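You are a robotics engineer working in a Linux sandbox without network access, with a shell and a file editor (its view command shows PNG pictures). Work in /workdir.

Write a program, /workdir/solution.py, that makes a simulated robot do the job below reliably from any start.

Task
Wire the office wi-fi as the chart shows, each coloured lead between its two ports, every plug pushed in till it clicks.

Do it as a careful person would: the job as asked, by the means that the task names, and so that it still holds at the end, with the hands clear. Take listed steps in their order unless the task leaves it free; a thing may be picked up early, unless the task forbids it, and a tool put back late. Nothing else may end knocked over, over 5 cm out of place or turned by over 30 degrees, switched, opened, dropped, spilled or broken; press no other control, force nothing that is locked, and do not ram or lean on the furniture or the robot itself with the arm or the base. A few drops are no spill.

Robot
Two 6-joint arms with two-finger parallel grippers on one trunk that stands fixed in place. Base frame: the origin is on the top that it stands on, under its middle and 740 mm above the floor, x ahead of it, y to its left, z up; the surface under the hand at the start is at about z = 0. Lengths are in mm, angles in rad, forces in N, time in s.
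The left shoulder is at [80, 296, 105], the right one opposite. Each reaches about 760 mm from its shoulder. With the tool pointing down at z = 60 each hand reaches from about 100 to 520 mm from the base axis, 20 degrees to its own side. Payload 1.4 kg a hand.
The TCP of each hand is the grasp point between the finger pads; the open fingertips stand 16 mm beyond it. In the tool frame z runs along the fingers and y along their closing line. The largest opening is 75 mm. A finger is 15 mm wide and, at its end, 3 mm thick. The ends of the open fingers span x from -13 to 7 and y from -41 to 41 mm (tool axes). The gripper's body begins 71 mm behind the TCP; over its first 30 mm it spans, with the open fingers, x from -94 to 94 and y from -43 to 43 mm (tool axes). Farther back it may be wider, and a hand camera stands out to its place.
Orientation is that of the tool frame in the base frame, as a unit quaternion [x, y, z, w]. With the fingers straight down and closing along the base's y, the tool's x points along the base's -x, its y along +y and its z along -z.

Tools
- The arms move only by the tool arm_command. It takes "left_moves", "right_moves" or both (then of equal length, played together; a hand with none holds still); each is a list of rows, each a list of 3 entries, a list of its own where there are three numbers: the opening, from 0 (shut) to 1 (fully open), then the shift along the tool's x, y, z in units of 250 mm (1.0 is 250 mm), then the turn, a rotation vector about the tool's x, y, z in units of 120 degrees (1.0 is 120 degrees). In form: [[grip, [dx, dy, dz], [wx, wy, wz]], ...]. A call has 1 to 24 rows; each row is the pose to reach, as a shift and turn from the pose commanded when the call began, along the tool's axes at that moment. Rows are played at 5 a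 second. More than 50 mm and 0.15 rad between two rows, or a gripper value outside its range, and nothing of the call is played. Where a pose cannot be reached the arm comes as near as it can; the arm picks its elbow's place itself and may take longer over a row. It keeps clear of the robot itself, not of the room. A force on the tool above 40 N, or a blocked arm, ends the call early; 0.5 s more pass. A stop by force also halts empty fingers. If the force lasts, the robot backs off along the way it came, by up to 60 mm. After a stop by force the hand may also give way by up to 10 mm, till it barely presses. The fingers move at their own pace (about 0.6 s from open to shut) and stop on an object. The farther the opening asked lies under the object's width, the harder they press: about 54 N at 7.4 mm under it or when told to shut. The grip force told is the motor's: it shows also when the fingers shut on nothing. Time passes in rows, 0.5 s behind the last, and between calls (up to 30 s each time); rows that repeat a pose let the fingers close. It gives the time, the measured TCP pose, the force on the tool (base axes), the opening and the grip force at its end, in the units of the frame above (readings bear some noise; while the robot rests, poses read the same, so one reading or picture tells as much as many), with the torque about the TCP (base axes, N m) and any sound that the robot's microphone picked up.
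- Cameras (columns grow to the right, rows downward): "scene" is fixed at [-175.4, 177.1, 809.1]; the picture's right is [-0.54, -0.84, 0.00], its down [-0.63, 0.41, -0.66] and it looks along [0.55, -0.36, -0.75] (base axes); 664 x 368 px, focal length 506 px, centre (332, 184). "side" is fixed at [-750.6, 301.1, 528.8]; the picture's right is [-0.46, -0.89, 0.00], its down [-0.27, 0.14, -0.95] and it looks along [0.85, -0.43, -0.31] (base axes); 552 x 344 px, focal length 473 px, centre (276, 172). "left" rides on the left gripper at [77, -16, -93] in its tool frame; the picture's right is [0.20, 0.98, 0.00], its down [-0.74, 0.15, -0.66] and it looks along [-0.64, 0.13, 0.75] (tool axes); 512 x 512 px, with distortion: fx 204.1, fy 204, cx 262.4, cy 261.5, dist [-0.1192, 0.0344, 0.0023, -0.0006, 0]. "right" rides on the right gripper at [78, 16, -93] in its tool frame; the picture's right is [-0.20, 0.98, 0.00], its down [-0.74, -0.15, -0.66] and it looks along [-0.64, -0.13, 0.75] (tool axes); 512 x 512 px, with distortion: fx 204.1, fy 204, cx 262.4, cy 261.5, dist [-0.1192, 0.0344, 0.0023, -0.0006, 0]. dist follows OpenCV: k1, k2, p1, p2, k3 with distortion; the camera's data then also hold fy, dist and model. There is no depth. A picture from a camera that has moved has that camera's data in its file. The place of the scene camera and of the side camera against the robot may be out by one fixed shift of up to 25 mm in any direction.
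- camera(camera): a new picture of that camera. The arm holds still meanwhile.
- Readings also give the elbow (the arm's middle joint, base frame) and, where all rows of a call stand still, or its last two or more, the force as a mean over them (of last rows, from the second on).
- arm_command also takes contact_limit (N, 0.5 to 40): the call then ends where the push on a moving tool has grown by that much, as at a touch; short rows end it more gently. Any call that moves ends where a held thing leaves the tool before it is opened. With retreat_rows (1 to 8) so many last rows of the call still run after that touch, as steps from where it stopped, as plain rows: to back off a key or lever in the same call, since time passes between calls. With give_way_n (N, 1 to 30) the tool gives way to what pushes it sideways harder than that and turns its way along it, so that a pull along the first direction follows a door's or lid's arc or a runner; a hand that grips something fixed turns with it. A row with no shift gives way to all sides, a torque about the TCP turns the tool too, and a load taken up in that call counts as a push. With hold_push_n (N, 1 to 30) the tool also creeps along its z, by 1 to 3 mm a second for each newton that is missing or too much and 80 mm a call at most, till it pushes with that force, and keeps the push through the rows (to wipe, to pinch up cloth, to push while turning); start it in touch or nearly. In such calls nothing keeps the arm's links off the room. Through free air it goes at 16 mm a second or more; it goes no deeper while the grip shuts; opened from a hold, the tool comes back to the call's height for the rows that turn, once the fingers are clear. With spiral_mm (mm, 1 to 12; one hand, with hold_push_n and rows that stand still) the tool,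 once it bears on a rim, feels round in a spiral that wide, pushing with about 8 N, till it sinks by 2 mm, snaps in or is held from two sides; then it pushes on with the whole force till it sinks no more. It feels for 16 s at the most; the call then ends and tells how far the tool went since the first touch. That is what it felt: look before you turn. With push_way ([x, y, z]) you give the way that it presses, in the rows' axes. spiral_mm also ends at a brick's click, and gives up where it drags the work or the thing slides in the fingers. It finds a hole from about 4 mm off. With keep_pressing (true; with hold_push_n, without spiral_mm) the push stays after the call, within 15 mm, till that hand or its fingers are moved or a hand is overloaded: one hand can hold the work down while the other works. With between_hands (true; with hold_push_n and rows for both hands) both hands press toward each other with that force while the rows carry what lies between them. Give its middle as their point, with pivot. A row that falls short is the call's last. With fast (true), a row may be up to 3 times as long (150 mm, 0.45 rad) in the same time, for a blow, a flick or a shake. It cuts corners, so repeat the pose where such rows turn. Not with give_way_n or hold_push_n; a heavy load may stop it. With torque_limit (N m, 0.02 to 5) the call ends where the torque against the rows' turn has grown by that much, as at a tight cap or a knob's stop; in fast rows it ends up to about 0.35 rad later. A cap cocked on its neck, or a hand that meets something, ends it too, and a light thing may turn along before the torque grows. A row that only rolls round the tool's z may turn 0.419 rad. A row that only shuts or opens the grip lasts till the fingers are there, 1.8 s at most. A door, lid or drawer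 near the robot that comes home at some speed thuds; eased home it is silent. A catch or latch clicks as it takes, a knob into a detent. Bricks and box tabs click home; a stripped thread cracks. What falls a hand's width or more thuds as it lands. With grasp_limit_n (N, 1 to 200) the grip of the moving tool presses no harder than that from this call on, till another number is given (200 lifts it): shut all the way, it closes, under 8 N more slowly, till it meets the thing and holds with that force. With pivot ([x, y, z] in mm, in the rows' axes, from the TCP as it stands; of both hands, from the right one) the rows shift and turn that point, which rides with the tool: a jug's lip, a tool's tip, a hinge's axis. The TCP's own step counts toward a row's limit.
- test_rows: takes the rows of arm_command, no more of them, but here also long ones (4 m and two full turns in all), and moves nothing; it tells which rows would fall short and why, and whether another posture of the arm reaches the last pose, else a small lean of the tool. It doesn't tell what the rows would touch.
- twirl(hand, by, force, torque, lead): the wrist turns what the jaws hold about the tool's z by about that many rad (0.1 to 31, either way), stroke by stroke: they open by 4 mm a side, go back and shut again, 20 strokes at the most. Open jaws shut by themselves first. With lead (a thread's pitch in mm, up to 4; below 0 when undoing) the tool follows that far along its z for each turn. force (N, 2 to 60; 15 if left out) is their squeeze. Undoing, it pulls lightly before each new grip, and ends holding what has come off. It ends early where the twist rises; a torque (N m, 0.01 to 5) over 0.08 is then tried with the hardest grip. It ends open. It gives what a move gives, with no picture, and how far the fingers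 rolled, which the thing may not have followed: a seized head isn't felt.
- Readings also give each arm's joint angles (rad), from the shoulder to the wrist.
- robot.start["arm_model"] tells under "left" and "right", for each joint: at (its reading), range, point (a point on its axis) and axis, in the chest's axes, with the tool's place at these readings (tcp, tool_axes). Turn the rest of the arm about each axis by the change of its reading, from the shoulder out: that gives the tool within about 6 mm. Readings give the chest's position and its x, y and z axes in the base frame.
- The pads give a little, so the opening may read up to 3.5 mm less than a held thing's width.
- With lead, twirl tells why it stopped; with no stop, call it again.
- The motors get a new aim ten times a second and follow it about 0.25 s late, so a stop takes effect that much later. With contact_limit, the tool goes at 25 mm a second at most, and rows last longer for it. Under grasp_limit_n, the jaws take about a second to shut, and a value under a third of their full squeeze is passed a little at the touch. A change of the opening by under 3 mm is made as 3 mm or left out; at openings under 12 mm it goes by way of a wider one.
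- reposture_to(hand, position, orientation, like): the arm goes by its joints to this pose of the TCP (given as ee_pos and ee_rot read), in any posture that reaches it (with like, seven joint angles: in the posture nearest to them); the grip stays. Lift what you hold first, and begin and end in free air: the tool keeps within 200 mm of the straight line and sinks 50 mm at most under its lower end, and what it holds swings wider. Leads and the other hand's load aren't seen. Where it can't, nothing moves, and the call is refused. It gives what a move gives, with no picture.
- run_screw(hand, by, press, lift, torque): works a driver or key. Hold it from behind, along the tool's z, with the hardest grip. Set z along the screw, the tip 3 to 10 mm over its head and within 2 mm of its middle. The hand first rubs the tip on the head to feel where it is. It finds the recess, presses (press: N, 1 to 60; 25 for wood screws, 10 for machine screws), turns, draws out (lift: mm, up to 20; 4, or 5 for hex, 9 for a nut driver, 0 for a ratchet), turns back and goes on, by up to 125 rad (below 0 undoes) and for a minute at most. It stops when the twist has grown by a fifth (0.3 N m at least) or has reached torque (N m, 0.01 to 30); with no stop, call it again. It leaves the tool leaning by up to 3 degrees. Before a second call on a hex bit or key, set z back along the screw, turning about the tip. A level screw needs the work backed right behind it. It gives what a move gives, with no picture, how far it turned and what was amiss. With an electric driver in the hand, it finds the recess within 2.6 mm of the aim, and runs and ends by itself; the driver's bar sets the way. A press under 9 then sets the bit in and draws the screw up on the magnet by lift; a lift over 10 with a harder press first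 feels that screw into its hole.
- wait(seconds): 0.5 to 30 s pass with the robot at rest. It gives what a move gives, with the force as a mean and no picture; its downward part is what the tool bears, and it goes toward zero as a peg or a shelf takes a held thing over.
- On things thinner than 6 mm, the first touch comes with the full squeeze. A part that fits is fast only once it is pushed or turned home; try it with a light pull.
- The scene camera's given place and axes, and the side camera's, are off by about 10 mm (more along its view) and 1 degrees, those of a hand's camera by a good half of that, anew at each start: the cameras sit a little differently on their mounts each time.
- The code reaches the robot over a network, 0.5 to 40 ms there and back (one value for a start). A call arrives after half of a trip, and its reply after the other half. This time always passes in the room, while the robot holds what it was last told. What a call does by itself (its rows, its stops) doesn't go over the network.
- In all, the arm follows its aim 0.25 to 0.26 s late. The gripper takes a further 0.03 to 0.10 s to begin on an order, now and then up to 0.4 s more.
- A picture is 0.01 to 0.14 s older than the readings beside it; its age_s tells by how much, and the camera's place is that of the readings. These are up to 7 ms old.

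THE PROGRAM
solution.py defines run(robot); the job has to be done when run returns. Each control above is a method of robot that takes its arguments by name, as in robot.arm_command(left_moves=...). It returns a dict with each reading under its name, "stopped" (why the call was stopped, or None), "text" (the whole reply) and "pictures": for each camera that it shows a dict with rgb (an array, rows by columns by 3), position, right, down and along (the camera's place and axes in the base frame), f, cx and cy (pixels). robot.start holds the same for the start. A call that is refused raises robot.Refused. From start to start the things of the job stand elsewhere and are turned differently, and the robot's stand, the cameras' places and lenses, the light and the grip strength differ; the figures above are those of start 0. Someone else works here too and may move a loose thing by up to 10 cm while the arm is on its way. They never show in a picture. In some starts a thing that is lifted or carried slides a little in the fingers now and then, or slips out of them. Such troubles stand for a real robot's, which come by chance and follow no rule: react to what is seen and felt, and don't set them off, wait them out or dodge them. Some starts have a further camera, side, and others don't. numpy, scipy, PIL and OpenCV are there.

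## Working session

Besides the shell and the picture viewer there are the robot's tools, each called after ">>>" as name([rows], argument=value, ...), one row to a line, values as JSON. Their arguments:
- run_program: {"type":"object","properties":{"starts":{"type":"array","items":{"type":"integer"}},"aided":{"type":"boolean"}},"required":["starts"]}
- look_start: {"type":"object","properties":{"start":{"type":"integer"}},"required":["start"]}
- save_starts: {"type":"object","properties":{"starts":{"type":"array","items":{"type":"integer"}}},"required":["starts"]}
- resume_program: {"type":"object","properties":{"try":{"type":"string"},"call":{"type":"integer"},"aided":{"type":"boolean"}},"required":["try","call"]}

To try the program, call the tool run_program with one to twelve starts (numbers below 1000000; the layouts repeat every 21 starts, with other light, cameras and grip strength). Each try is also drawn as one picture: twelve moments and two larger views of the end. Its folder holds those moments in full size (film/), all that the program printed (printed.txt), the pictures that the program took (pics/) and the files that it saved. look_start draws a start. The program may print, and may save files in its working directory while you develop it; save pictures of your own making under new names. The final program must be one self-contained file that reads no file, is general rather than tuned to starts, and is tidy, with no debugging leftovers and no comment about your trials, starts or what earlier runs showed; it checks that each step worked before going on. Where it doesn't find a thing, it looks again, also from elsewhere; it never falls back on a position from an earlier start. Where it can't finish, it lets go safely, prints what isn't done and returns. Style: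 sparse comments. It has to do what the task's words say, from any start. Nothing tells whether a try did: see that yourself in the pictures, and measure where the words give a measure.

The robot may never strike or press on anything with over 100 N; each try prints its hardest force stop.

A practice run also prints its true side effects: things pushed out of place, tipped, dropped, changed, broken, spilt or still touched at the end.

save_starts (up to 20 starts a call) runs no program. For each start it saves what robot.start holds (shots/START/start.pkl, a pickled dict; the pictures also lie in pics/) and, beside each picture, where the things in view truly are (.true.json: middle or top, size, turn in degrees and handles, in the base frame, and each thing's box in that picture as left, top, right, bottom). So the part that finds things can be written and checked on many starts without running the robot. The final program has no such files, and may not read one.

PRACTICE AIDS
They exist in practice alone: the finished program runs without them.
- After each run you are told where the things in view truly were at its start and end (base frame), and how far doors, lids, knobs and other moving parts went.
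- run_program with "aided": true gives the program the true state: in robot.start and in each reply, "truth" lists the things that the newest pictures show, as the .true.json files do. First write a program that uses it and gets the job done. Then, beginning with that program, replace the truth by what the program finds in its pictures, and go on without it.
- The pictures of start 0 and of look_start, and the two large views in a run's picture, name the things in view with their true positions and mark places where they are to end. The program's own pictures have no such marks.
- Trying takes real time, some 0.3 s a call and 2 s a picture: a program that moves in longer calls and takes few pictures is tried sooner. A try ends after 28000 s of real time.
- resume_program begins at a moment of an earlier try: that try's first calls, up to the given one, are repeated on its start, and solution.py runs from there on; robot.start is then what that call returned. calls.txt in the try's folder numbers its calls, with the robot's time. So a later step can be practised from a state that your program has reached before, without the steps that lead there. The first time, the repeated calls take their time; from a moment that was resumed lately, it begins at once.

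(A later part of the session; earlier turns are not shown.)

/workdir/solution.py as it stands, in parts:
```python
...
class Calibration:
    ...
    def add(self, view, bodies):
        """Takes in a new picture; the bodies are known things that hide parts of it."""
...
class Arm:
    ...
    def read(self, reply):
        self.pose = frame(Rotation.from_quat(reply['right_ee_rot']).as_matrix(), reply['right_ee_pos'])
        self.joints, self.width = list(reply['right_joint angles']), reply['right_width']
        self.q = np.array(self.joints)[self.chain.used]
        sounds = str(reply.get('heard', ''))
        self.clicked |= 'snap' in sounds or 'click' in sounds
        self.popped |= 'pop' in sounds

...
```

```bash
cd /workdir; cat src/e_plug.py
```

```text
# ---------------------------------------------------------------- plugs

HALF_BODY = 13.0
BOOT_END = -25.0


def ring(x, r):
    a = np.arange(12) * np.pi / 6
    return np.c_[np.full(12, x), r * np.cos(a), r * np.sin(a)]


class Shape:
    """A plug in its own frame: the origin is the body's middle, x points to the tip, z is up when it is plugged in."""

    def __init__(self, barrel):
        self.barrel = barrel
        self.half_width, self.tip, bevel = (6.0, 23.0, 1.3) if barrel else (7.0, 26.0, 0.8)
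        half = np.array([HALF_BODY, self.half_width, 6.0])
        self.body = np.vstack([cuboid(-1, 1, 1, 1) * (half - bevel * (1 - axis)) for axis in np.eye(3)])
        self.boot = np.vstack([ring(-HALF_BODY, 4.6), ring(BOOT_END, 2.7 if barrel else 3.0)])
        self.cord = np.vstack([ring(BOOT_END, 3.6), ring(BOOT_END - 14, 8.0)])
        self.nose = np.vstack([ring(HALF_BODY, 2.75), ring(self.tip, 2.75)]) if barrel else cuboid(HALF_BODY, self.tip, 5.85, 4)


SHAPES = {colour: Shape(colour == 'red') for colour in CHART}
TINT_RANGE = {'red': (0.0, 0.29), 'yellow': (0.08, 0.24), 'green': (-0.03, 0.14), 'blue': (-0.03, 0.2)}


def excess(rgb, colour):
    r, g, b = np.moveaxis(rgb, -1, 0)
    if colour == 'red':
        return r - g - np.abs(g - b)
    if colour == 'yellow':
        return np.minimum(r, g) - b
    return g - np.maximum(r, b) if colour == 'green' else b - np.maximum(r, g)


def tint(view, colour):
    """How much of each pixel has a lead's colour, from 0 to 1."""
    if colour not in view.maps:
        rgb = cv2.GaussianBlur(view.rgb, (0, 0), 0.6)
        none, full = TINT_RANGE[colour]
        view.maps[colour] = np.clip((excess(rgb, colour) / (rgb.sum(2) + 20) - none) / (full - none), 0, 1)
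    return view.maps[colour]


def foreign(view):
    """How unlike the desk's top each pixel is in hue, from 0 to 1."""
    if 'foreign' not in view.maps:
        rgb = cv2.GaussianBlur(view.rgb, (0, 0), 0.8)
        x, y = np.meshgrid(np.arange(-300, 380, 6), np.arange(-280, -10, 6))
        seen = np.stack([view.values(rgb[..., k], np.dstack([x, y, 0 * x])).ravel() for k in range(3)], 1)
        seen = seen[np.isfinite(seen[:, 0])]
        top = np.median(seen, axis=0) + 1e-3 if len(seen) else np.ones(3)
        total = rgb.sum(2, keepdims=True)
        distance = norm(rgb - total * top / top.sum(), axis=2) / (total[..., 0] + 30)
        view.maps['foreign'] = np.clip((distance - 0.035) / 0.035, 0, 1).astype(np.float32)
    return view.maps['foreign']


def outline_bodies(colour, P):
    shape = SHAPES[colour]
    return [apply(P, part) for part in (shape.body, shape.boot, shape.nose)]


class Surround:
    """How surely something other than a plug itself lies on, or hangs over, each place of the desk round it."""
    RES, HALF, LEVEL = 1.25, 220, 3.0

    def __init__(self, views, colour, P):
        self.corner = P[:2, 3] - self.HALF
        self.x, self.y = np.meshgrid(*(self.corner[:, None] + np.arange(0, 2 * self.HALF, self.RES)))
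        points = np.dstack([self.x, self.y, self.LEVEL + 0 * self.x])
        own = outline_bodies(colour, P) + [apply(P, np.vstack([ring(BOOT_END, 2), ring(BOOT_END - 8, 2)]))]
        masks = [grow(view.lens.fill(own, view.C), 3) for view in views]
        self.map = np.fmin.reduce([view.values(foreign(view), points, mask) for view, mask in zip(views, masks)]).astype(np.float32)
        if len(views) > 1:
            leads = [np.nan_to_num(view.values(np.max([tint(view, c) for c in CHART], 0), points, mask)) for view, mask in zip(views, masks)]
            lies = cv2.dilate(np.min(leads, 0), np.ones((3, 3)))
            for z in range(9, 40, 6):
                layer = np.min([self.raised(np.maximum(lead - lies, 0), view.C[:3, 3], z) for view, lead in zip(views, leads)], 0)
                self.map = np.where(layer > 0.3, np.fmax(self.map, layer * (1 - z / 80)), self.map).astype(np.float32)
        self.soft = cv2.GaussianBlur(np.nan_to_num(self.map), (0, 0), 1.0 / self.RES)

    def raised(self, image, eye, z):
        """A map of the desk's level, redrawn as if what it shows were z high."""
        k = (eye[2] - self.LEVEL) / (eye[2] - z)
        warp = np.c_[k * np.eye(2), (1 - k) * (eye[:2] - self.corner) / self.RES]
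        return cv2.warpAffine(image, warp, image.shape[::-1], flags=cv2.INTER_LINEAR | cv2.WARP_INVERSE_MAP)

    def at(self, image, points):
        return sample(image, (points[..., :2] - self.corner) / self.RES)

    def crowding(self, points):
        values = self.at(self.soft, points)
        return 1.3 * max(values.max() - 0.15, 0) + 2 * values.mean()


def follow_cord(views, colour, P):
    """Places to pinch the cord behind a lying plug, in its frame and by their station, as far as it shows on the desk."""
    at, places, gaps, turns = lying(P) @ shift(BOOT_END, 0, 3 - LYING_Z), {}, 0, np.arange(-30, 31, 3)
    for k, station in enumerate(np.arange(BOOT_END - 8, -190, -8)):
        points = np.array([apply(at @ heading((0, 0, 0), turn), [(-d, 0, 0) for d in (4, 7, 10, 13, 16)]) for turn in turns])
        seen = np.fmin.reduce([view.values(tint(view, colour), points) for view in views])
        scores = cv2.GaussianBlur(np.nan_to_num(seen, nan=0.3).mean(1, keepdims=True), (1, 5), 0)[:, 0] - np.abs(turns) / 200
        gaps = 0 if scores.max() > 0.35 else gaps + 1
        if gaps > 2:
            break
        at = at @ heading((0, 0, 0), 0 if gaps else turns[scores.argmax()]) @ shift(-8, 0, 0)
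        if not gaps and k % 2:
            places[station] = inv(lying(P)) @ at
    return places


def lies_across(views, upper, lower):
    """Whether one lead shows over another: it has that one's colour on both sides."""
    x, y = np.meshgrid(np.arange(-420, 420.0), np.arange(-340, 0.0))
    steps = [np.round(d * np.array([np.cos(a), np.sin(a)])).astype(int) for d in (4.5, 7) for a in np.arange(12) * np.pi / 12]
    area = 0
    for view in views:
        top, under = (np.nan_to_num(view.values(tint(view, colour), np.dstack([x, y, 4 + 0 * x]))) for colour in (upper, lower))
        flanked = np.max([np.minimum(np.roll(under, step, (0, 1)), np.roll(under, -step, (0, 1))) for step in steps], 0)
        area += (np.minimum(top, flanked) - under > 0.4).sum()
    note('across', area)  #D
    return area > 20 * len(views)


def round_about(centre, radii, angles, z):
    r, a = np.meshgrid(radii, np.radians(angles))
    return np.dstack([centre[0] + r * np.cos(a), centre[1] + r * np.sin(a), z + 0 * r])


def find_foot(views, guess, radius):
    """The middle of a round foot, from the part of its rim that faces each camera."""
    def contrast(centre):
        total = 0
        for view, image in zip(views, images):
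            facing = np.degrees(np.arctan2(*(view.C[:2, 3] - centre)[::-1]))
            rim = round_about(centre, radius + np.array([-5, -2, 2, 5]), facing + np.arange(-72, 73, 4), 0)
            total += np.nansum(view.values(image, rim) @ [1, 1, -1, -1])
        return total

    images = [foreign(view) * (1 - np.max([tint(view, colour) for colour in CHART], 0)) for view in views]
    return max((guess[:2] + d for d in product(range(-24, 25, 2), repeat=2)), key=contrast)


def lies_against(views, colour, foot, radius):
    """Whether a lead shows at the side of a round foot, at the same place in all the pictures."""
    side = np.vstack([round_about(foot, radius + np.arange(0, 6), np.arange(-100, 121, 2), z) for z in range(2, 40, 3)])
    seen = np.array([view.values(tint(view, colour), side) for view in views])
    note('  against', colour, len(views), (np.nan_to_num(np.fmin.reduce(seen)) > 0.5).sum(0), (np.nan_to_num(seen.min(0)) > 0.5).sum(0))  #D
    return (np.nan_to_num(seen.min(0)) > 0.5).sum() > 2


def lying_cord(views, colour, P):
    """Places to pinch a lead where a pair of pictures shows it on the desk, in the frame of P and by their station."""
    x, y = np.meshgrid(*(P[:2, 3, None] + np.arange(-200, 200)))
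    maps = [np.nan_to_num(view.values(tint(view, colour), np.dstack([x, y, 3 + 0 * x]))) for view in reversed(views)]
    seen = np.max([np.minimum(a, b) for a, b in zip(maps[::2], maps[1::2])], 0)
    u, v = np.meshgrid(np.arange(-12, 13), np.arange(-12, 13))
    yaws, ridges = np.arange(0, 180, 10), []
    for a in np.radians(yaws):
        near, across = np.abs(u * np.cos(a) + v * np.sin(a)) < 10, np.abs(v * np.cos(a) - u * np.sin(a))
        on, beside = near & (across < 1.2), near & (np.abs(across - 7) < 1.5)
        ridges.append(cv2.filter2D(seen.astype(np.float32), -1, on / on.sum() - beside / beside.sum()))
    score, places = np.max(ridges, 0), {}
    while score.max() > 0.5:
        k = np.unravel_index(score.argmax(), score.shape)
        place = inv(P) @ heading((x[k], y[k], 3), yaws[np.argmax([ridge[k] for ridge in ridges])])
        places[-norm(place[:2, 3])] = place
        score[np.hypot(x - x[k], y - y[k]) < 14] = 0
    return places


class Patch:
    """The part of a picture round a plug, to be compared with drawings of that plug."""

    def __init__(self, view, colour, pose, border=10):
        self.view, self.colour, self.shape = view, colour, SHAPES[colour]
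        lens = view.lens
        uv = lens.project(apply(pose, np.vstack([self.shape.body, self.shape.boot])), view.C)
        self.corner = np.maximum(uv.min(0).astype(int) - border, 0)
        x1, y1 = np.minimum(uv.max(0).astype(int) + border + 2, [lens.w, lens.h])
        self.usable = lens.inside(uv).mean() > 0.7 and min(x1 - self.corner[0], y1 - self.corner[1]) > 6
        if not self.usable:
            return
        region = np.s_[self.corner[1]:y1, self.corner[0]:x1]
        self.seen, self.clear = tint(view, colour)[region], 1.0 - grow(view.hidden[region], 1)
        for other in CHART:
            if other != colour:
                self.clear = self.clear * np.where(grow(tint(view, other)[region] > 0.6, 1), 0.15, 1)
        drawn = self.draw(pose)
        self.usable = (drawn * self.clear).sum() > 0.3 * drawn.sum() > 6

    def paint(self, pose, parts):
        canvas = np.zeros(np.array(self.seen.shape) * 4, np.uint8)
        for points, value in parts:
            polygon = (self.view.lens.outline(apply(pose, points), self.view.C) - self.corner + 0.5) * 4 - 0.5
            cv2.fillPoly(canvas, [np.round(np.clip(polygon, -3000, 3000) * 16).astype(np.int32)], value, shift=4)
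        return cv2.resize(canvas, self.seen.shape[::-1], interpolation=cv2.INTER_AREA).astype(np.float32) / 255

    def draw(self, pose, blur=1.0):
        parts = [(self.shape.body, 255), (self.shape.boot, 255)]
        if (inv(pose) @ self.view.C)[0, 3] > HALF_BODY:
            parts.append((self.shape.nose, 0))
        return cv2.GaussianBlur(self.paint(pose, parts), (0, 0), blur)

    def weights(self, pose, drawn, band):
        return grow(drawn > 0.5, band) * self.clear * ((self.paint(pose, [(self.shape.cord, 255)]) < 0.5) | (drawn > 0.9))

    def mismatch(self, pose):
        """The share of the plug's area that is wrong, in it or close round it."""
        drawn = self.draw(pose)
        w = self.weights(pose, drawn, max(2, round(np.sqrt(drawn.sum()) / 8)))
        error = np.maximum(np.abs(self.seen - drawn) - 0.2, 0) / 0.8
        return (w * error * np.where(self.seen > drawn, 0.7, 1)).sum() / max((w * drawn).sum(), 1)

    def doubt(self, pose):
        """The mismatch, and more where no cord leaves the boot or no bare nose stands before the body."""
        view, own = self.view, tint(self.view, self.colour)
        body = view.lens.fill([apply(pose, self.shape.body)], view.C)
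        back, across = np.meshgrid(np.arange(2, 18, 2.0), np.linspace(-1, 1, 11))
        tail = apply(pose, np.dstack([BOOT_END - back, across * (1.5 + 0.45 * back), -0.15 * back]))
        cord = np.minimum(1.5 * np.fmax.reduce(view.values(own, tail, body)), 1)
        tip = apply(pose, [(self.shape.tip - x, y, 1.5) for x in (2, 4, 6) for y in (-1.5, 0, 1.5)])
        nose = view.values(foreign(view), tip, body) * (1 - view.values(own, tip, body))
        return self.mismatch(pose) + 0.1 * (1 - np.nan_to_num(cord, nan=0.5).mean()) + 0.06 * (1 - np.nan_to_num(nose, nan=0.5).mean())


def fit_plug(patches, pose, expected, spread, blurs=(2.5, 2.5, 1.6, 1.6, 1.0, 1.0, 1.0)):
    """Refines a plug's pose; `expected` gives the pose that is likely (within `spread`) for a pose."""
    steps = (0.4, 0.4, 0.4, 0.04, 0.03, 0.03)
    for blur in blurs:
        H = np.diag(spread ** -2.0)
        g = H @ log6(inv(expected(pose)) @ pose)
        for patch in patches:
            extra = np.sqrt(blur * blur - 0.99)
            seen = cv2.GaussianBlur(patch.seen * patch.clear, (0, 0), extra) / (cv2.GaussianBlur(patch.clear, (0, 0), extra) + 1e-3)
            drawn = patch.draw(pose, blur)
            J = np.stack([(patch.draw(pose @ se3(d), blur) - patch.draw(pose @ se3(-d), blur)).ravel() / (2 * d.sum())
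                          for d in np.diag(steps)], -1)
            r = (drawn - seen).ravel()
            w = patch.weights(pose, drawn, round(2 * blur)).ravel() / (0.2 ** 2 + r * r)
            H, g = H + J.T @ (J * w[:, None]) / 2, g + J.T @ (w * r) / 2
        step = -np.linalg.solve(H, g)
        pose = pose @ se3(step * min(1.3, 4 / max(norm(step[:3]), 15 * norm(step[3:]), 1e-6)))
    return pose


LYING_SPREAD = np.array([30, 30, 1.2, 0.03, 0.06, 1.0])
LYING_Z = 6.1


def lying(pose):
    """The nearest pose flat on the desk."""
    return heading((*pose[:2, 3], LYING_Z), yaw_of(pose))


def find_plugs(view, colour):
    """The loose plugs of a colour that a picture shows on the desk: (doubt, pose), best first."""
    reach = min(2.6 * view.C[2, 3] + 60, 330)
    x, y = np.meshgrid(view.C[0, 3] + np.arange(-reach, reach, 1.25), np.arange(min(view.C[1, 3] - reach, -50), 70, 1.25))
    flat = sample(np.clip(2 * tint(view, colour) - 0.5, 0, 1) * (1 - view.hidden), view.lens.project(np.dstack([x, y, 7 + 0 * x]), view.C))
    disc = cv2.getStructuringElement(cv2.MORPH_ELLIPSE, (11, 11)).astype(np.float32)
    solid = cv2.filter2D(flat, -1, disc / disc.sum())
    solid = (solid > 0.72) * (solid + 0.5 * cv2.GaussianBlur(flat, (0, 0), 7)) * (np.hypot(x - view.C[0, 3], y - view.C[1, 3]) < reach)
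    found = []
    for _ in range(5):
        k = np.unravel_index(solid.argmax(), solid.shape)
        if solid[k] <= 0:
            break
        solid[np.hypot(x - x[k], y - y[k]) < 9] = 0
        starts = [heading((x[k], y[k], LYING_Z), yaw) @ shift(along, 0, 0) for yaw in range(0, 360, 20) for along in (-4, 4)]
        wide = Patch(view, colour, starts[0], round(32 * view.lens.f[0] / norm(starts[0][:3, 3] - view.C[:3, 3])))
        if not wide.usable:
            continue
        starts.sort(key=wide.mismatch)
        fits = []
        for pose in (starts[0], next(s for s in starts if abs(wrap(yaw_of(s) - yaw_of(starts[0]))) > 130)):
            patch = Patch(view, colour, pose, 14)
            if patch.usable:
                pose = fit_plug([patch], pose, lying, LYING_SPREAD * [1, 1, 0.3, 0.3, 0.3, 1], (3.5, 2.5, 2.5, 1.6, 1.6))
                pose = fit_plug([patch], pose, lying, LYING_SPREAD, (1.0, 1.0, 1.0))
                fits.append((patch.doubt(pose), pose))
        doubt, pose = min(fits, key=first, default=(1, None))
        if doubt < 0.24 and all(norm(pose[:2, 3] - other[:2, 3]) > 10 for _, other in found):
            found.append((doubt, pose))
            local = apply(inv(pose), np.dstack([x, y, 6 + 0 * x]))
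            solid[(np.abs(local[..., 0] + 4) < 24) & (np.abs(local[..., 1]) < 9)] = 0
    return sorted(found, key=first)[:2]


def rim(points, eye, spacing=1.6):
    """Points along the outline of a convex body as seen from the eye, and the outline's direction there."""
    ahead = points.mean(0) - eye
    right = np.cross(ahead, np.eye(3)[np.abs(ahead).argmin()])
    c = (points - eye) @ np.array([right, np.cross(ahead, right), ahead]).T
    corners = points[cv2.convexHull((c[:, :2] / c[:, 2:]).astype(np.float32), returnPoints=False)[:, 0]]
    at, along = [np.zeros((0, 3))], [np.zeros((0, 3))]
    for a, b in zip(corners, np.roll(corners, -1, 0)):
        n = int(norm(b - a) / spacing)
        if n > 2:
            at.append(a + (b - a) * np.linspace(0, 1, n + 1)[1:-1, None])
            along.append(np.tile((b - a) / norm(b - a), (n - 1, 1)))
    return np.vstack(at), np.vstack(along)


def plug_edges(view, colour, pose, reach):
    """Points on a plug's outline, the pixels where its colour ends near them, the inward normals and weights."""
    lens, C, shape, eye = view.lens, view.C, SHAPES[colour], (inv(pose) @ view.C)[:3, 3]
    covered = grow(view.hidden | np.any([tint(view, other) > 0.6 for other in CHART if other != colour], 0), 1)
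    parts = []
    for part, others in ((shape.body, [shape.boot, shape.cord] + [shape.nose] * int(eye[0] > HALF_BODY)), (shape.boot, [shape.body])):
        points, along = rim(part, eye)
        at = lens.project(apply(pose, points), C)
        d = lens.project(apply(pose, points + 0.1 * along), C) - at
        normals = np.c_[-d[:, 1], d[:, 0]] / norm(d, axis=1)[:, None]
        normals *= np.sign(((lens.project(apply(pose, part.mean(0)), C) - at) * normals).sum(1))[:, None]
        blind = covered | lens.fill([apply(pose, p) for p in others], C)
        free = lens.inside(at, 6) & (sample(blind, at - 2 * normals) == 0) & (sample(blind, at) == 0)
        parts.append((points[free], at[free], normals[free]))
    points, at, normals = map(np.vstack, zip(*parts))
    image = cv2.GaussianBlur(excess(view.rgb, colour), (0, 0), 0.7)
    offset, rise = find_edges(image, at, normals, reach)
    at = at + offset[:, None] * normals
    alone = sample(image, at - 2.5 * normals) < 0.4 * sample(image, at + 2.5 * normals)
    return points, at, normals, np.clip(rise / 12, 0, 1) ** 2 * alone * (np.abs(offset) < reach - 0.3)


def trace_plug(views, colour, pose):
    """Fits a lying plug to its edges. Each picture may be shifted a little, and all edges blurred in or out."""
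    n = 7 + 2 * len(views)
    prior, extra = np.r_[30, 30, 2.0, 0.04, 0.2, 1.0, 0.3, [0.7] * (n - 7)] ** -2.0, np.zeros(n - 6)
    for reach in (3, 2, 2):
        edges = [plug_edges(view, colour, pose, reach) for view in views]
        for _ in range(3):
            H, g = np.diag(prior), prior * np.r_[log6(inv(lying(pose)) @ pose), extra]
            for k, (view, (points, at, normals, weight)) in enumerate(zip(views, edges)):
                J = np.zeros((len(points), n))
                r, J[:, :6] = jacobian(lambda v: ((view.lens.project(apply(pose @ se3(v), points), view.C) - at) * normals).sum(1), 6)
                J[:, 6], J[:, 7 + 2 * k:9 + 2 * k] = 1, normals
                r = r + J[:, 6:] @ extra
                w = weight / (0.35 ** 2 + r * r) / 2
                H, g = H + J.T @ (J * w[:, None]), g + J.T @ (w * r)
            step = -np.linalg.solve(H, g)
            pose, extra = pose @ se3(step[:6]), extra + step[6:]
    return pose


def refit(views, colour, pose):
    """A lying plug's pose from several pictures, and its doubt in each of them; nan where it can't be seen."""
    patches = [Patch(view, colour, pose, 12) for view in views]
    usable = [patch for patch in patches if patch.usable]
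    if usable:
        pose = fit_plug(usable, pose, lying, LYING_SPREAD * [1, 1, len(usable), 1, len(usable), 1])
    doubts = np.array([patch.doubt(pose) if patch.usable else np.nan for patch in patches])
    sharp = [view for view, doubt in zip(views, doubts) if doubt < 0.5]
    return trace_plug(sharp, colour, pose) if sharp else pose, doubts


def confirm_plugs(views, colour, sightings):
    """Those of the sighted plugs that the pictures agree on, best first."""
    tried, fits = [], []
    for P in sightings:
        if all(norm(P[:2, 3] - Q[:2, 3]) > 5 or abs(wrap(yaw_of(P) - yaw_of(Q))) > 25 for Q in tried):
            tried.append(P)
            pose, doubts = refit(views, colour, P)
            doubts = np.nan_to_num(doubts, nan=0.3)
            fits.append(((doubts.min() + doubts.mean()) / 2, pose))
    plugs = []
    for doubt, P in sorted(fits, key=first):
        note('  confirm', round(float(doubt), 2), P[:3, 3], Rotation.from_matrix(P[:3, :3]).as_euler('ZYX', degrees=True))  #D
        if doubt < 0.28 and all(norm(P[:2, 3] - Q[:2, 3]) > 10 for Q in plugs):
            plugs.append(P)
    return plugs[:2]


def held_slip(view, colour, P):
    """How a plug has slid and swung between the pads, from its front, heel and ridge; in its own frame."""
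    rgb, half, (none, full) = cv2.GaussianBlur(view.rgb, (0, 0), 0.8), SHAPES[colour].half_width, TINT_RANGE[colour]
    hue = np.maximum(excess(rgb, colour) / (rgb.sum(2) + 30) - 0.5 * max(none, 0), 0) / full
    light = np.log(rgb.max(2) + 10)
    rise, pitch = np.meshgrid(np.arange(-6, 6.1, 0.25), np.arange(-24, 24.1))
    cos, sin = np.cos(np.radians(pitch))[..., None], np.sin(np.radians(pitch))[..., None]

    def line(image, x, across, z):
        points = np.stack(np.broadcast_arrays(x * cos + z * sin, across, z * cos - x * sin + rise[..., None]), -1)
        uv = view.lens.project(apply(P, points), view.C)
        return sample(image, uv.reshape(len(rise), -1, 2)).reshape(uv.shape[:-1]).mean(-1)

    def border(x, across, z):
        inner = np.min([line(hue, x, across, z - np.sign(z) * d) for d in (0.9, 2.2, 3.5)], 0)
        return np.maximum(inner - line(hue, x, across, z + np.sign(z) * 0.9), 0) / (inner + 0.15)

    middle, end = np.linspace(-3, 3, 5), HALF_BODY - 0.4
    front = border(end, middle, 6)
    heel = np.maximum(*(border(-end, side * (half - np.array([1.2, 1.8, 2.4])), -6) for side in (-1, 1)))
    ridge = np.tanh(2.5 * np.maximum(line(light, 0.4 - end, middle, 5.4) - line(light, 0.4 - end, middle, 7.2), 0))
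    eye = (inv(P) @ view.C)[:3, 3]
    top_shows = np.clip((eye[0] * sin[..., 0] + (eye[2] - rise) * cos[..., 0] - 14) / 15, 0, 1)
    edges = front + heel + 0.7 * ridge * top_shows
    k = np.unravel_index((edges - (rise / 12) ** 2 - (pitch / np.where(pitch > 0, 30, 46)) ** 2).argmax(), rise.shape)
    size = (rise[k] + 0.3) ** 2 + (pitch[k] / 2.2) ** 2
    trust = (edges[k] > 1.0) * size / (size + 1)
    note('  slip', rise[k], pitch[k], 'edges', round(float(edges[k]), 2))  #D
    return heading((0, 0, trust * (rise[k] + 0.3)), 0, trust * pitch[k])


# A plug that is home stands out by no more than this; beyond the wider gap it no longer counts as latched.
HOME_GAP, WIDEST_GAP = 2, 4


def standing_out(view, colour, S):
    """How far a plug stands out, or askew, from its seat: inf if the port is empty, None if the picture doesn't tell."""
    patch = Patch(view, colour, S @ shift(-5, 0, 0), 22)
    if not patch.usable:
        return None
    mismatch, out = min((patch.mismatch(S @ shift(-out, y, z)), out) for out in range(-1, 13) for y in (-1, 0, 1) for z in (-1.5, 0))
    note('  standing out', colour, out, round(float(mismatch), 2))  #D
    if mismatch > 0.4:
        return np.inf
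    return max(out, HOME_GAP + 1) if mismatch > 0.105 else out
```

```bash
cd /workdir; ls runs | tail -15; cd tools; python sm.py '026_start111' | head -80; cat vw.py; cat ed.py
```

```text
023_start69
024_start69
025_start69
026_start100
026_start101
026_start102
026_start103
026_start104
026_start105
026_start106
026_start107
026_start108
026_start109
026_start110
026_start111
026_start111 441s | R0 t1 OK | Y11 OK | Y17 OK | R24 lay | R29 OK | G35 lay | G39 t3 OK | B46 OK | B52 OK | G58 !plug did not go home! lay | G64 OK
from lib import *
# vw.py RUN i,j,k [crop]
LOG,cal,V=loadrun(sys.argv[1]); ids=[int(a) for a in sys.argv[2].split(',')]
ims=[]
for i in ids:
    im=bright(V[i])
    if len(sys.argv)>3:
        y0,y1,x0,x1,k=map(float,sys.argv[3].split(',')); im=cv2.resize(im[int(y0):int(y1),int(x0):int(x1)],None,fx=k,fy=k,interpolation=cv2.INTER_CUBIC)
    cv2.putText(im,str(i),(5,18),0,0.6,(255,255,255),2); ims.append(im)
n=min(len(ids),max(1,1560//ims[0].shape[1]))
while len(ims)%n: ims.append(ims[0]*0)
cv2.imwrite('/workdir/view/a.png',np.vstack([np.hstack(ims[k:k+n]) for k in range(0,len(ims),n)]))
def edit(path, *pairs):
    p='/workdir/src/'+path; s=open(p).read()
    for a,b in zip(pairs[::2],pairs[1::2]):
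        if isinstance(a,tuple):
            i=s.index(a[0]); j=s.index(a[1],i) if a[1] else len(s); s=s[:i]+b+s[j:]
        else:
            assert s.count(a)>=1,(path,a); s=s.replace(a,b)
    open(p,'w').write(s)
```

View /workdir/runs/026_start111/film.png

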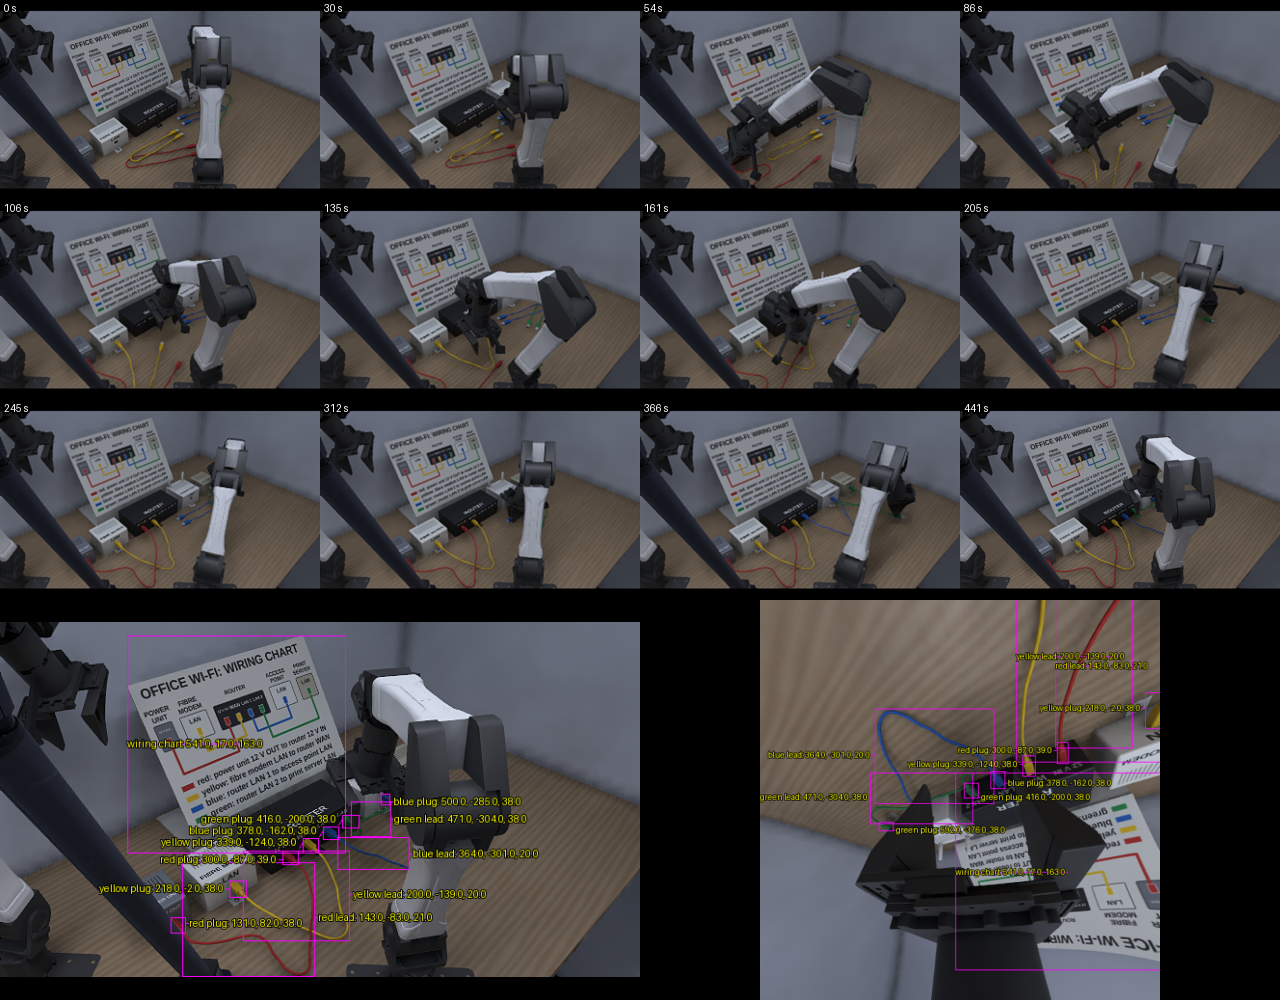

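```bash
cd /workdir/tools; grep -n "view\|STEP\|option\|spot\|SEATED\|SETBACK" ../runs/026_start111/notes.txt | sed -n '/STEP green/,$p' | cut -c1-170 | head -70; python vw.py 026_start111 34,35,39,40,57,58
```

```text
212:[113] STEP green
215:[115]     view 35 marks 3 tool [ 129.2  -147.57   75.59   78.61    0.26    0.08] res [ 0.17  0.18 -0.03]
219:[117]     view 36 marks 3 tool [ 222.27 -133.48   75.6    78.33    9.42   -0.03] res [-0.05 -0.01 -0.16]
222:[117]   option [ 156.86 -141.81    6.58] -158 print server LAN 0.4 cord 6 (False, (0, 0, 180, 0), 28, 0)
223:[117]   option [ 168.38 -176.07    5.36] -160 print server LAN 0.4 cord 7 (False, (0, 0, 180, 0), 28, 0)
226:[119]     view 37 marks 2 tool [ 156.56 -143.2    50.44   21.93   -0.57    0.36] res [ 0.37  0.08 -0.28]
233:[124]     view 38 marks 0 tool [ 155.64 -143.02   18.42   23.52    4.33    0.1 ] res [ 0.27  0.19 -0.04]
234:[124]   spot [ 307.11 -232.09] yaw -44 swing -87 rests -73 cost 0.92
242:[130] STEP green
245:[132]     view 39 marks 2 tool [ 273.24 -228.51   74.17   89.3    -0.09    0.12] res [-0.04  0.35 -0.24]
249:[134]     view 40 marks 2 tool [ 265.26 -202.08   73.26   45.27   19.32   -0.2 ] res [-0.33  0.33 -0.19]
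252:[134]   option [ 168.27 -175.81    5.01] -161 print server LAN 0.4 cord 7 (False, (0, 0, 180, 0), 28, 0)
253:[134]   option [ 263.04 -240.17    6.71] -87 print server LAN 0.1 cord 7 (True, (-2, 38, 8, 0), 32, 0)
256:[136]     view 41 marks 0 tool [ 261.38 -228.02   52.72  -79.23   37.69    0.22] res [ 0.36  0.28 -0.14]
262:[140]     view 42 marks 0 tool [ 260.18 -228.8    19.41  -78.98   32.59    0.94] res [ 0.18  0.43 -0.2 ]
268:[144]     view 43 marks 2 tool [330.77 -45.89  47.75  89.89  38.39   0.03] res [ 0.15 -0.25 -0.16]
278:[149]     view 44 marks 2 tool [329.99 -43.24  50.17  90.07  34.71   0.02] res [-0.06 -0.27 -0.33]
290:[153]   SEATED green print server LAN True
291:[154]     view 45 marks 2 tool [329.29 -24.67  50.1   90.38  35.66   0.41] res [ 0.17 -0.22 -0.46]
295:[157] STEP blue
298:[159]     view 46 marks 6 tool [ 66.56 -48.43  75.8   83.59   0.53   0.14] res [-0.21  0.41  0.14]
302:[161]     view 47 marks 5 tool [150.22 -36.29  75.34  83.35  20.17   0.07] res [ 0.27 -0.13  0.03]
305:[161]   option [ 99.23 -38.87   7.39] 175 access point LAN 0.28 cord 7 (True, (-2, 33, -16, 0), 29, 2)
306:[161]   option [ 92.85 -77.06   6.93] 173 access point LAN 0.2 cord 7 (True, (-2, 33, -16, 0), 35, 0)
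309:[163]     view 48 marks 2 tool [110.64 -43.58  52.12 158.54  32.75  -0.1 ] res [ 0.61  0.55 -0.39]
316:[168]     view 49 marks 2 tool [110.64 -43.99  18.65 159.27  32.98  -0.03] res [ 0.83  0.32 -0.4 ]
321:[171]     view 50 marks 5 tool [197.9  -43.86  50.85  90.09  33.53   0.15] res [-0.27  0.15  0.34]
329:[173]   SEATED blue access point LAN True
330:[174]     view 51 marks 3 tool [199.32 -26.25  50.29  90.34  34.33   0.5 ] res [ 0.36 -0.09  0.03]
334:[177] STEP blue
337:[179]     view 52 marks 5 tool [ 60.28 -66.8   72.67  82.41   0.07   0.35] res [-0.18  0.29 -0.03]
341:[181]     view 53 marks 3 tool [183.01 -65.09  75.98  64.14   9.74  -0.34] res [ 0.16 -0.16 -0.05]
343:[181]   option [117.1  -75.64   6.93] 168 router LAN 1 0.2 cord 7 (True, (-2, 33, -16, 0), 35, 0)
346:[183]     view 54 marks 4 tool [128.83 -79.95  50.69 151.82  32.74   0.02] res [0.52 0.08 0.02]
351:[186]     view 55 marks 1 tool [128.41 -79.84  19.1  152.63  32.83  -0.3 ] res [ 0.72  0.08 -0.15]
356:[189]     view 56 marks 6 tool [ 25.57 -44.53  50.08  90.16  32.69  -0.26] res [-0.14  0.06 -0.06]
364:[191]   SEATED blue router LAN 1 True
365:[192]     view 57 marks 5 tool [ 27.03 -25.87  50.97  90.02  32.99   0.05] res [ 0.72 -0.24 -0.36]
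369:[195] STEP green
372:[197]     view 58 marks 1 tool [ 130.96 -170.78   76.42   90.09    0.3     0.16] res [-0.21  0.33 -0.1 ]
376:[199]     view 59 marks 0 tool [ 289.88 -295.62   75.8    40.56    9.84   -0.2 ] res [-0.02  0.16  0.15]
379:[201]     view 60 marks 1 tool [ 233.52 -241.87   73.43   40.25   19.99   -0.18] res [ 0.07  0.15 -0.07]
381:[201]   option [ 227.7  -276.96    5.73] -97 router LAN 2 0.14 cord 7 (True, (-2, 29, 8, 0), 32, 0)
384:[203]     view 61 marks 0 tool [ 227.56 -266.84   51.29  -89.6    28.79    0.  ] res [ 0.31  0.29 -0.4 ]
390:[207]     view 62 marks 0 tool [ 227.63 -266.48   18.14  -89.53   28.85   -0.08] res [ 0.25  0.27 -0.14]
396:[211]     view 63 marks 5 tool [ 82.33 -43.78  49.85  89.69  29.2   -0.71] res [ 0.57 -0.18  0.08]
400:[212] SETBACK the plug did not go home
401:[212]   spot [ 317.71 -261.84] yaw -64 swing -74 rests -64 cost 0.74
409:[218] STEP green
412:[220]     view 64 marks 0 tool [ 285.15 -256.2    74.76   84.81   -0.17   -0.1 ] res [-0.02  0.13 -0.07]
416:[222]     view 65 marks 1 tool [ 308.03 -193.08   72.68   31.84   31.62   -0.18] res [-0.05  0.14  0.05]
419:[224]     view 66 marks 1 tool [ 357.9  -229.18   76.16   46.51   20.1     0.05] res [-0.01  0.17 -0.1 ]
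422:[224]   option [ 302.84 -215.69    4.74] 11 router LAN 2 0.01 cord 7 (True, (-2, 33, 0, 0), 28, 0)
425:[226]     view 67 marks 0 tool [ 292.09 -219.1    50.08   11.43   33.04   -0.14] res [-0.14  0.24 -0.13]
431:[230]     view 68 marks 0 tool [ 292.76 -217.78   17.98   11.21   33.47    0.08] res [ 0.01  0.38 -0.13]
436:[233]     view 69 marks 5 tool [ 80.47 -43.69  48.83  89.79  33.55  -0.14] res [ 0.14  0.14 -0.07]
444:[235]   SEATED green router LAN 2 True
445:[236]     view 70 marks 4 tool [ 80.6  -24.56  50.49  90.17  34.83  -0.38] res [ 0.47 -0.32 -0.42]
452:[241]     view 71 marks 2 tool [-256.21 -117.62   84.23  164.39   -0.3    -0.21] res [ 0.23  0.43 -0.39]
456:[243]     view 72 marks 3 tool [-293.88 -130.57   74.83  113.55    9.18   -0.98] res [ 0.13  0.02 -0.12]
465:[245]     view 73 marks 2 tool [-335.67    2.24  120.96   75.33   19.9     0.39] res [-0.22  0.43 -0.25]
470:[247]     view 74 marks 4 tool [-225.79    5.15  118.85  101.76   10.01    0.1 ] res [-0.24 -0.08 -0.1 ]
475:[249]     view 75 marks 7 tool [-11.07 -19.84  93.87  81.06  32.03  -0.17] res [-0.28  0.01 -0.1 ]
482:[251]     view 76 marks 6 tool [ 95.28 -22.3   93.41  79.41  31.78  -0.3 ] res [-0.29  0.38 -0.08]
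488:[253]     view 77 marks 1 tool [124.75 -53.35  74.41  12.11  31.84   0.07] res [ 0.02  0.24 -0.02]
493:[255]     view 78 marks 2 tool [260.82 -53.38  76.86  15.05  20.09   0.3 ] res [ 0.48 -0.2   0.09]
498:[257]     view 79 marks 2 tool [321.56 -53.72  76.6   80.21  31.82  -0.17] res [-0.11  0.1  -0.01]
```

View /workdir/view/a.png

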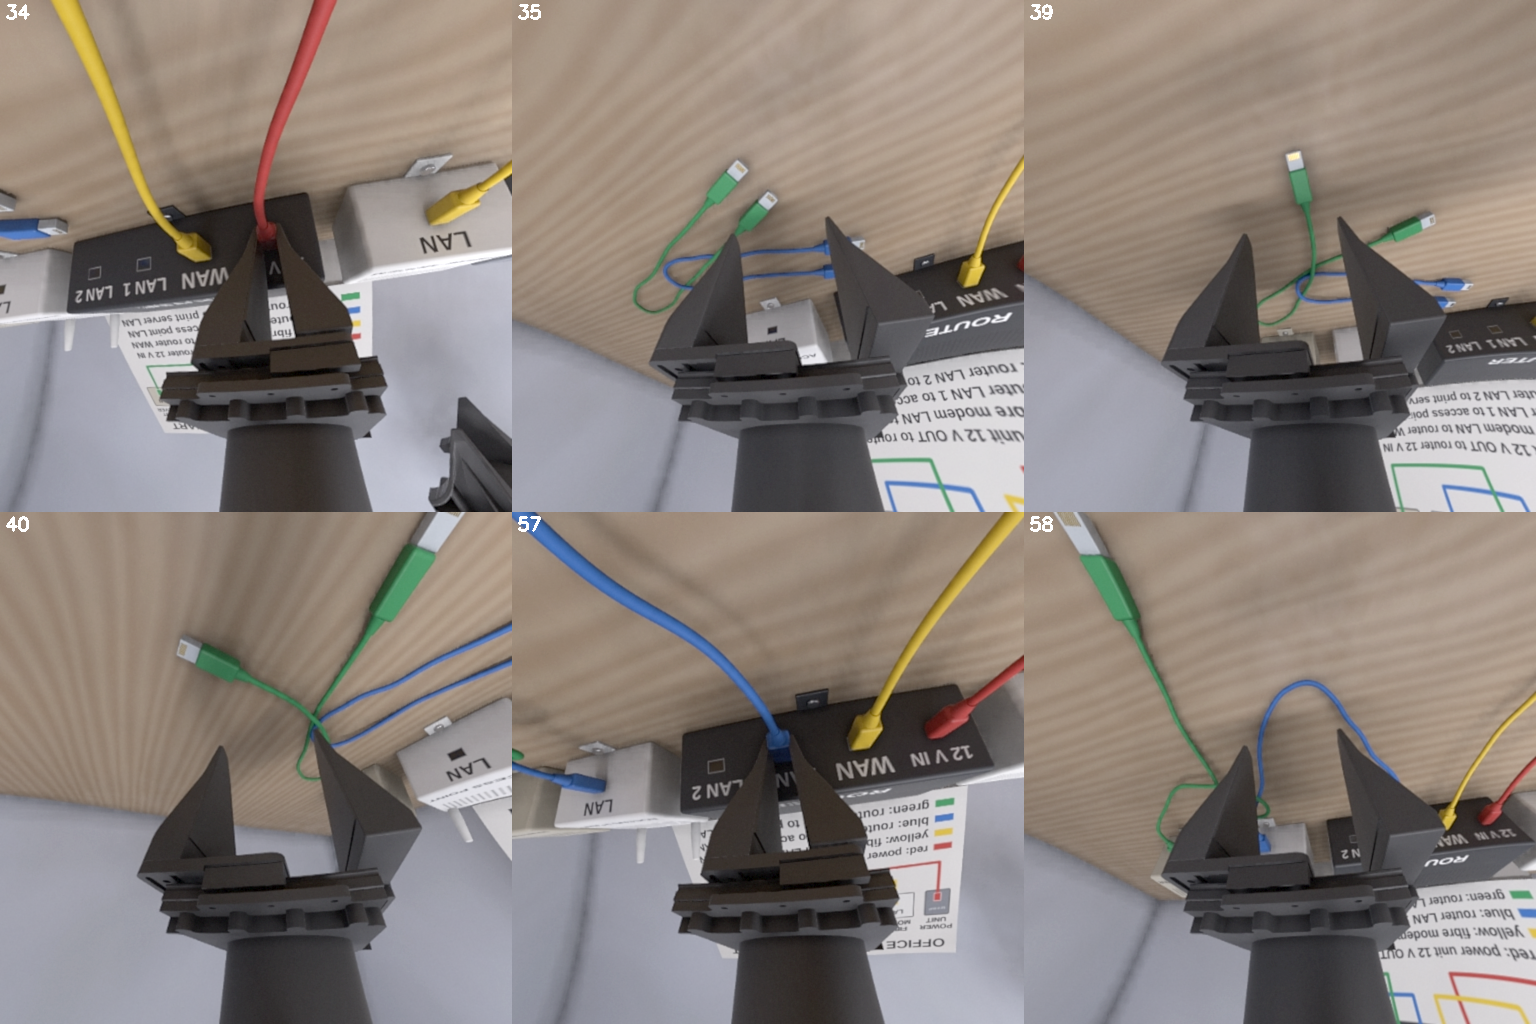

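```bash
cd /workdir; cp -r src src_v6; cat > tools/final.py <<'E'
import glob,re,ast,collections,builtins
s=''.join(open(f).read() for f in sorted(glob.glob('/workdir/src/[a-v]_*.py')))
L=[re.sub(r'#F ','',l) for l in s.split('\n') if not l.rstrip().endswith('#D')]
s='\n'.join(L).rstrip('\n')+'\n'
s=re.sub(r'\n{4,}','\n\n\n',s)
open('/workdir/solution.py','w').write(s)
t=ast.parse(s)
names=collections.Counter()
for n in ast.walk(t):
    if isinstance(n,ast.Name) and isinstance(n.ctx,ast.Load): names[n.id]+=1
    if isinstance(n,ast.Attribute) and isinstance(n.ctx,ast.Load): names[n.attr]+=1
defs=set()
for n in ast.walk(t):
    if isinstance(n,(ast.FunctionDef,ast.ClassDef)): defs.add(n.name)
    if isinstance(n,ast.Name) and isinstance(n.ctx,ast.Store): defs.add(n.id)
    if isinstance(n,ast.Attribute) and isinstance(n.ctx,ast.Store): defs.add(n.attr)
    if isinstance(n,ast.arg): defs.add(n.arg)
    if isinstance(n,ast.alias): defs.add(n.asname or n.name)
    if isinstance(n,ast.ExceptHandler) and n.name: defs.add(n.name)
print('unused:',sorted(d for d in defs if not names[d] and not d.startswith('_')))
print('undefined:',sorted({n.id for n in ast.walk(t) if isinstance(n,ast.Name) and isinstance(n.ctx,ast.Load) and n.id not in defs and not hasattr(builtins,n.id)}))
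# unused locals
for f in ast.walk(t):
    if isinstance(f,ast.FunctionDef):
        st={n.id for n in ast.walk(f) if isinstance(n,ast.Name) and isinstance(n.ctx,ast.Store)}|{a.arg for a in f.args.args}
        ld={n.id for n in ast.walk(f) if isinstance(n,ast.Name) and isinstance(n.ctx,ast.Load)}
        u=[x for x in st-ld if not x.startswith('_') and x!='self']
        if u: print('local',f.name,u)
print(len(s.split('\n')),'lines; longest',max(map(len,s.split('\n'))), 'over 140:',sum(len(l)>140 for l in s.split('\n')))
E
python tools/final.py; grep -n "note(\|keep(\|#D\|#F\|Spy\|guarded" solution.py; python -m pyflakes solution.py 2>&1 | head -3; grep -n "^\s*#" solution.py | cut -c1-150
```

```text
unused: ['run']
undefined: []
1991 lines; longest 145 over 140: 5
python3.13: No module named pyflakes
21:# ---------------------------------------------------------------- geometry
77:# Folded further, the arm meets its own base; stretched further, it no longer holds its pose.
135:# ---------------------------------------------------------------- camera and fingers
137:# Corners of a finger in the tool frame; y counts outward from its pad.
259:# ---------------------------------------------------------------- the row of boxes
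262:# name: (x, label, height of its letters, light letters, round)
279:# middle, half width, depth
288:# Bold capitals 688 high: advance, and strokes as (thickness, path).
419:# ---------------------------------------------------------------- where the hand truly is
580:# ---------------------------------------------------------------- plugs
984:# A plug that is home stands out by no more than this; beyond the wider gap it no longer counts as latched.
997:# ---------------------------------------------------------------- the arm
1103:# Where the arm looks for the row of boxes: x, y, z, yaw and lean in the base frame.
1131:# ---------------------------------------------------------------- moving over the desk
1133:# Balls (x, y, z, radius) round the gripper's body, the wrist and the camera, in the tool frame.
1139:# Upright cylinders (x, y, radius, top) in the base frame: the mast's foot and the arm's own.
1313:# ---------------------------------------------------------------- choosing grips and places
1317:# A laid plug lines up with so much of its cord, but for a share of the twist that it was given.
1470:# ---------------------------------------------------------------- plugging in
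1472:# Where the tip feels for the socket in turn: sideways and upward from where it is thought to be.
1474:# The pushes that follow one another till the plug clicks: force, and its swing sideways and nose down in degrees.
1488:        # As the arm pushes, the tip creeps down and, on the far side, outward.
1549:# ---------------------------------------------------------------- the job
1552:# The steps: a lead, and how many of its plugs are left loose. Red goes first unless yellow lies across it.
1555:# A twisted cord keeps its plug rolled on the desk; the fingers then try these tilts.
```

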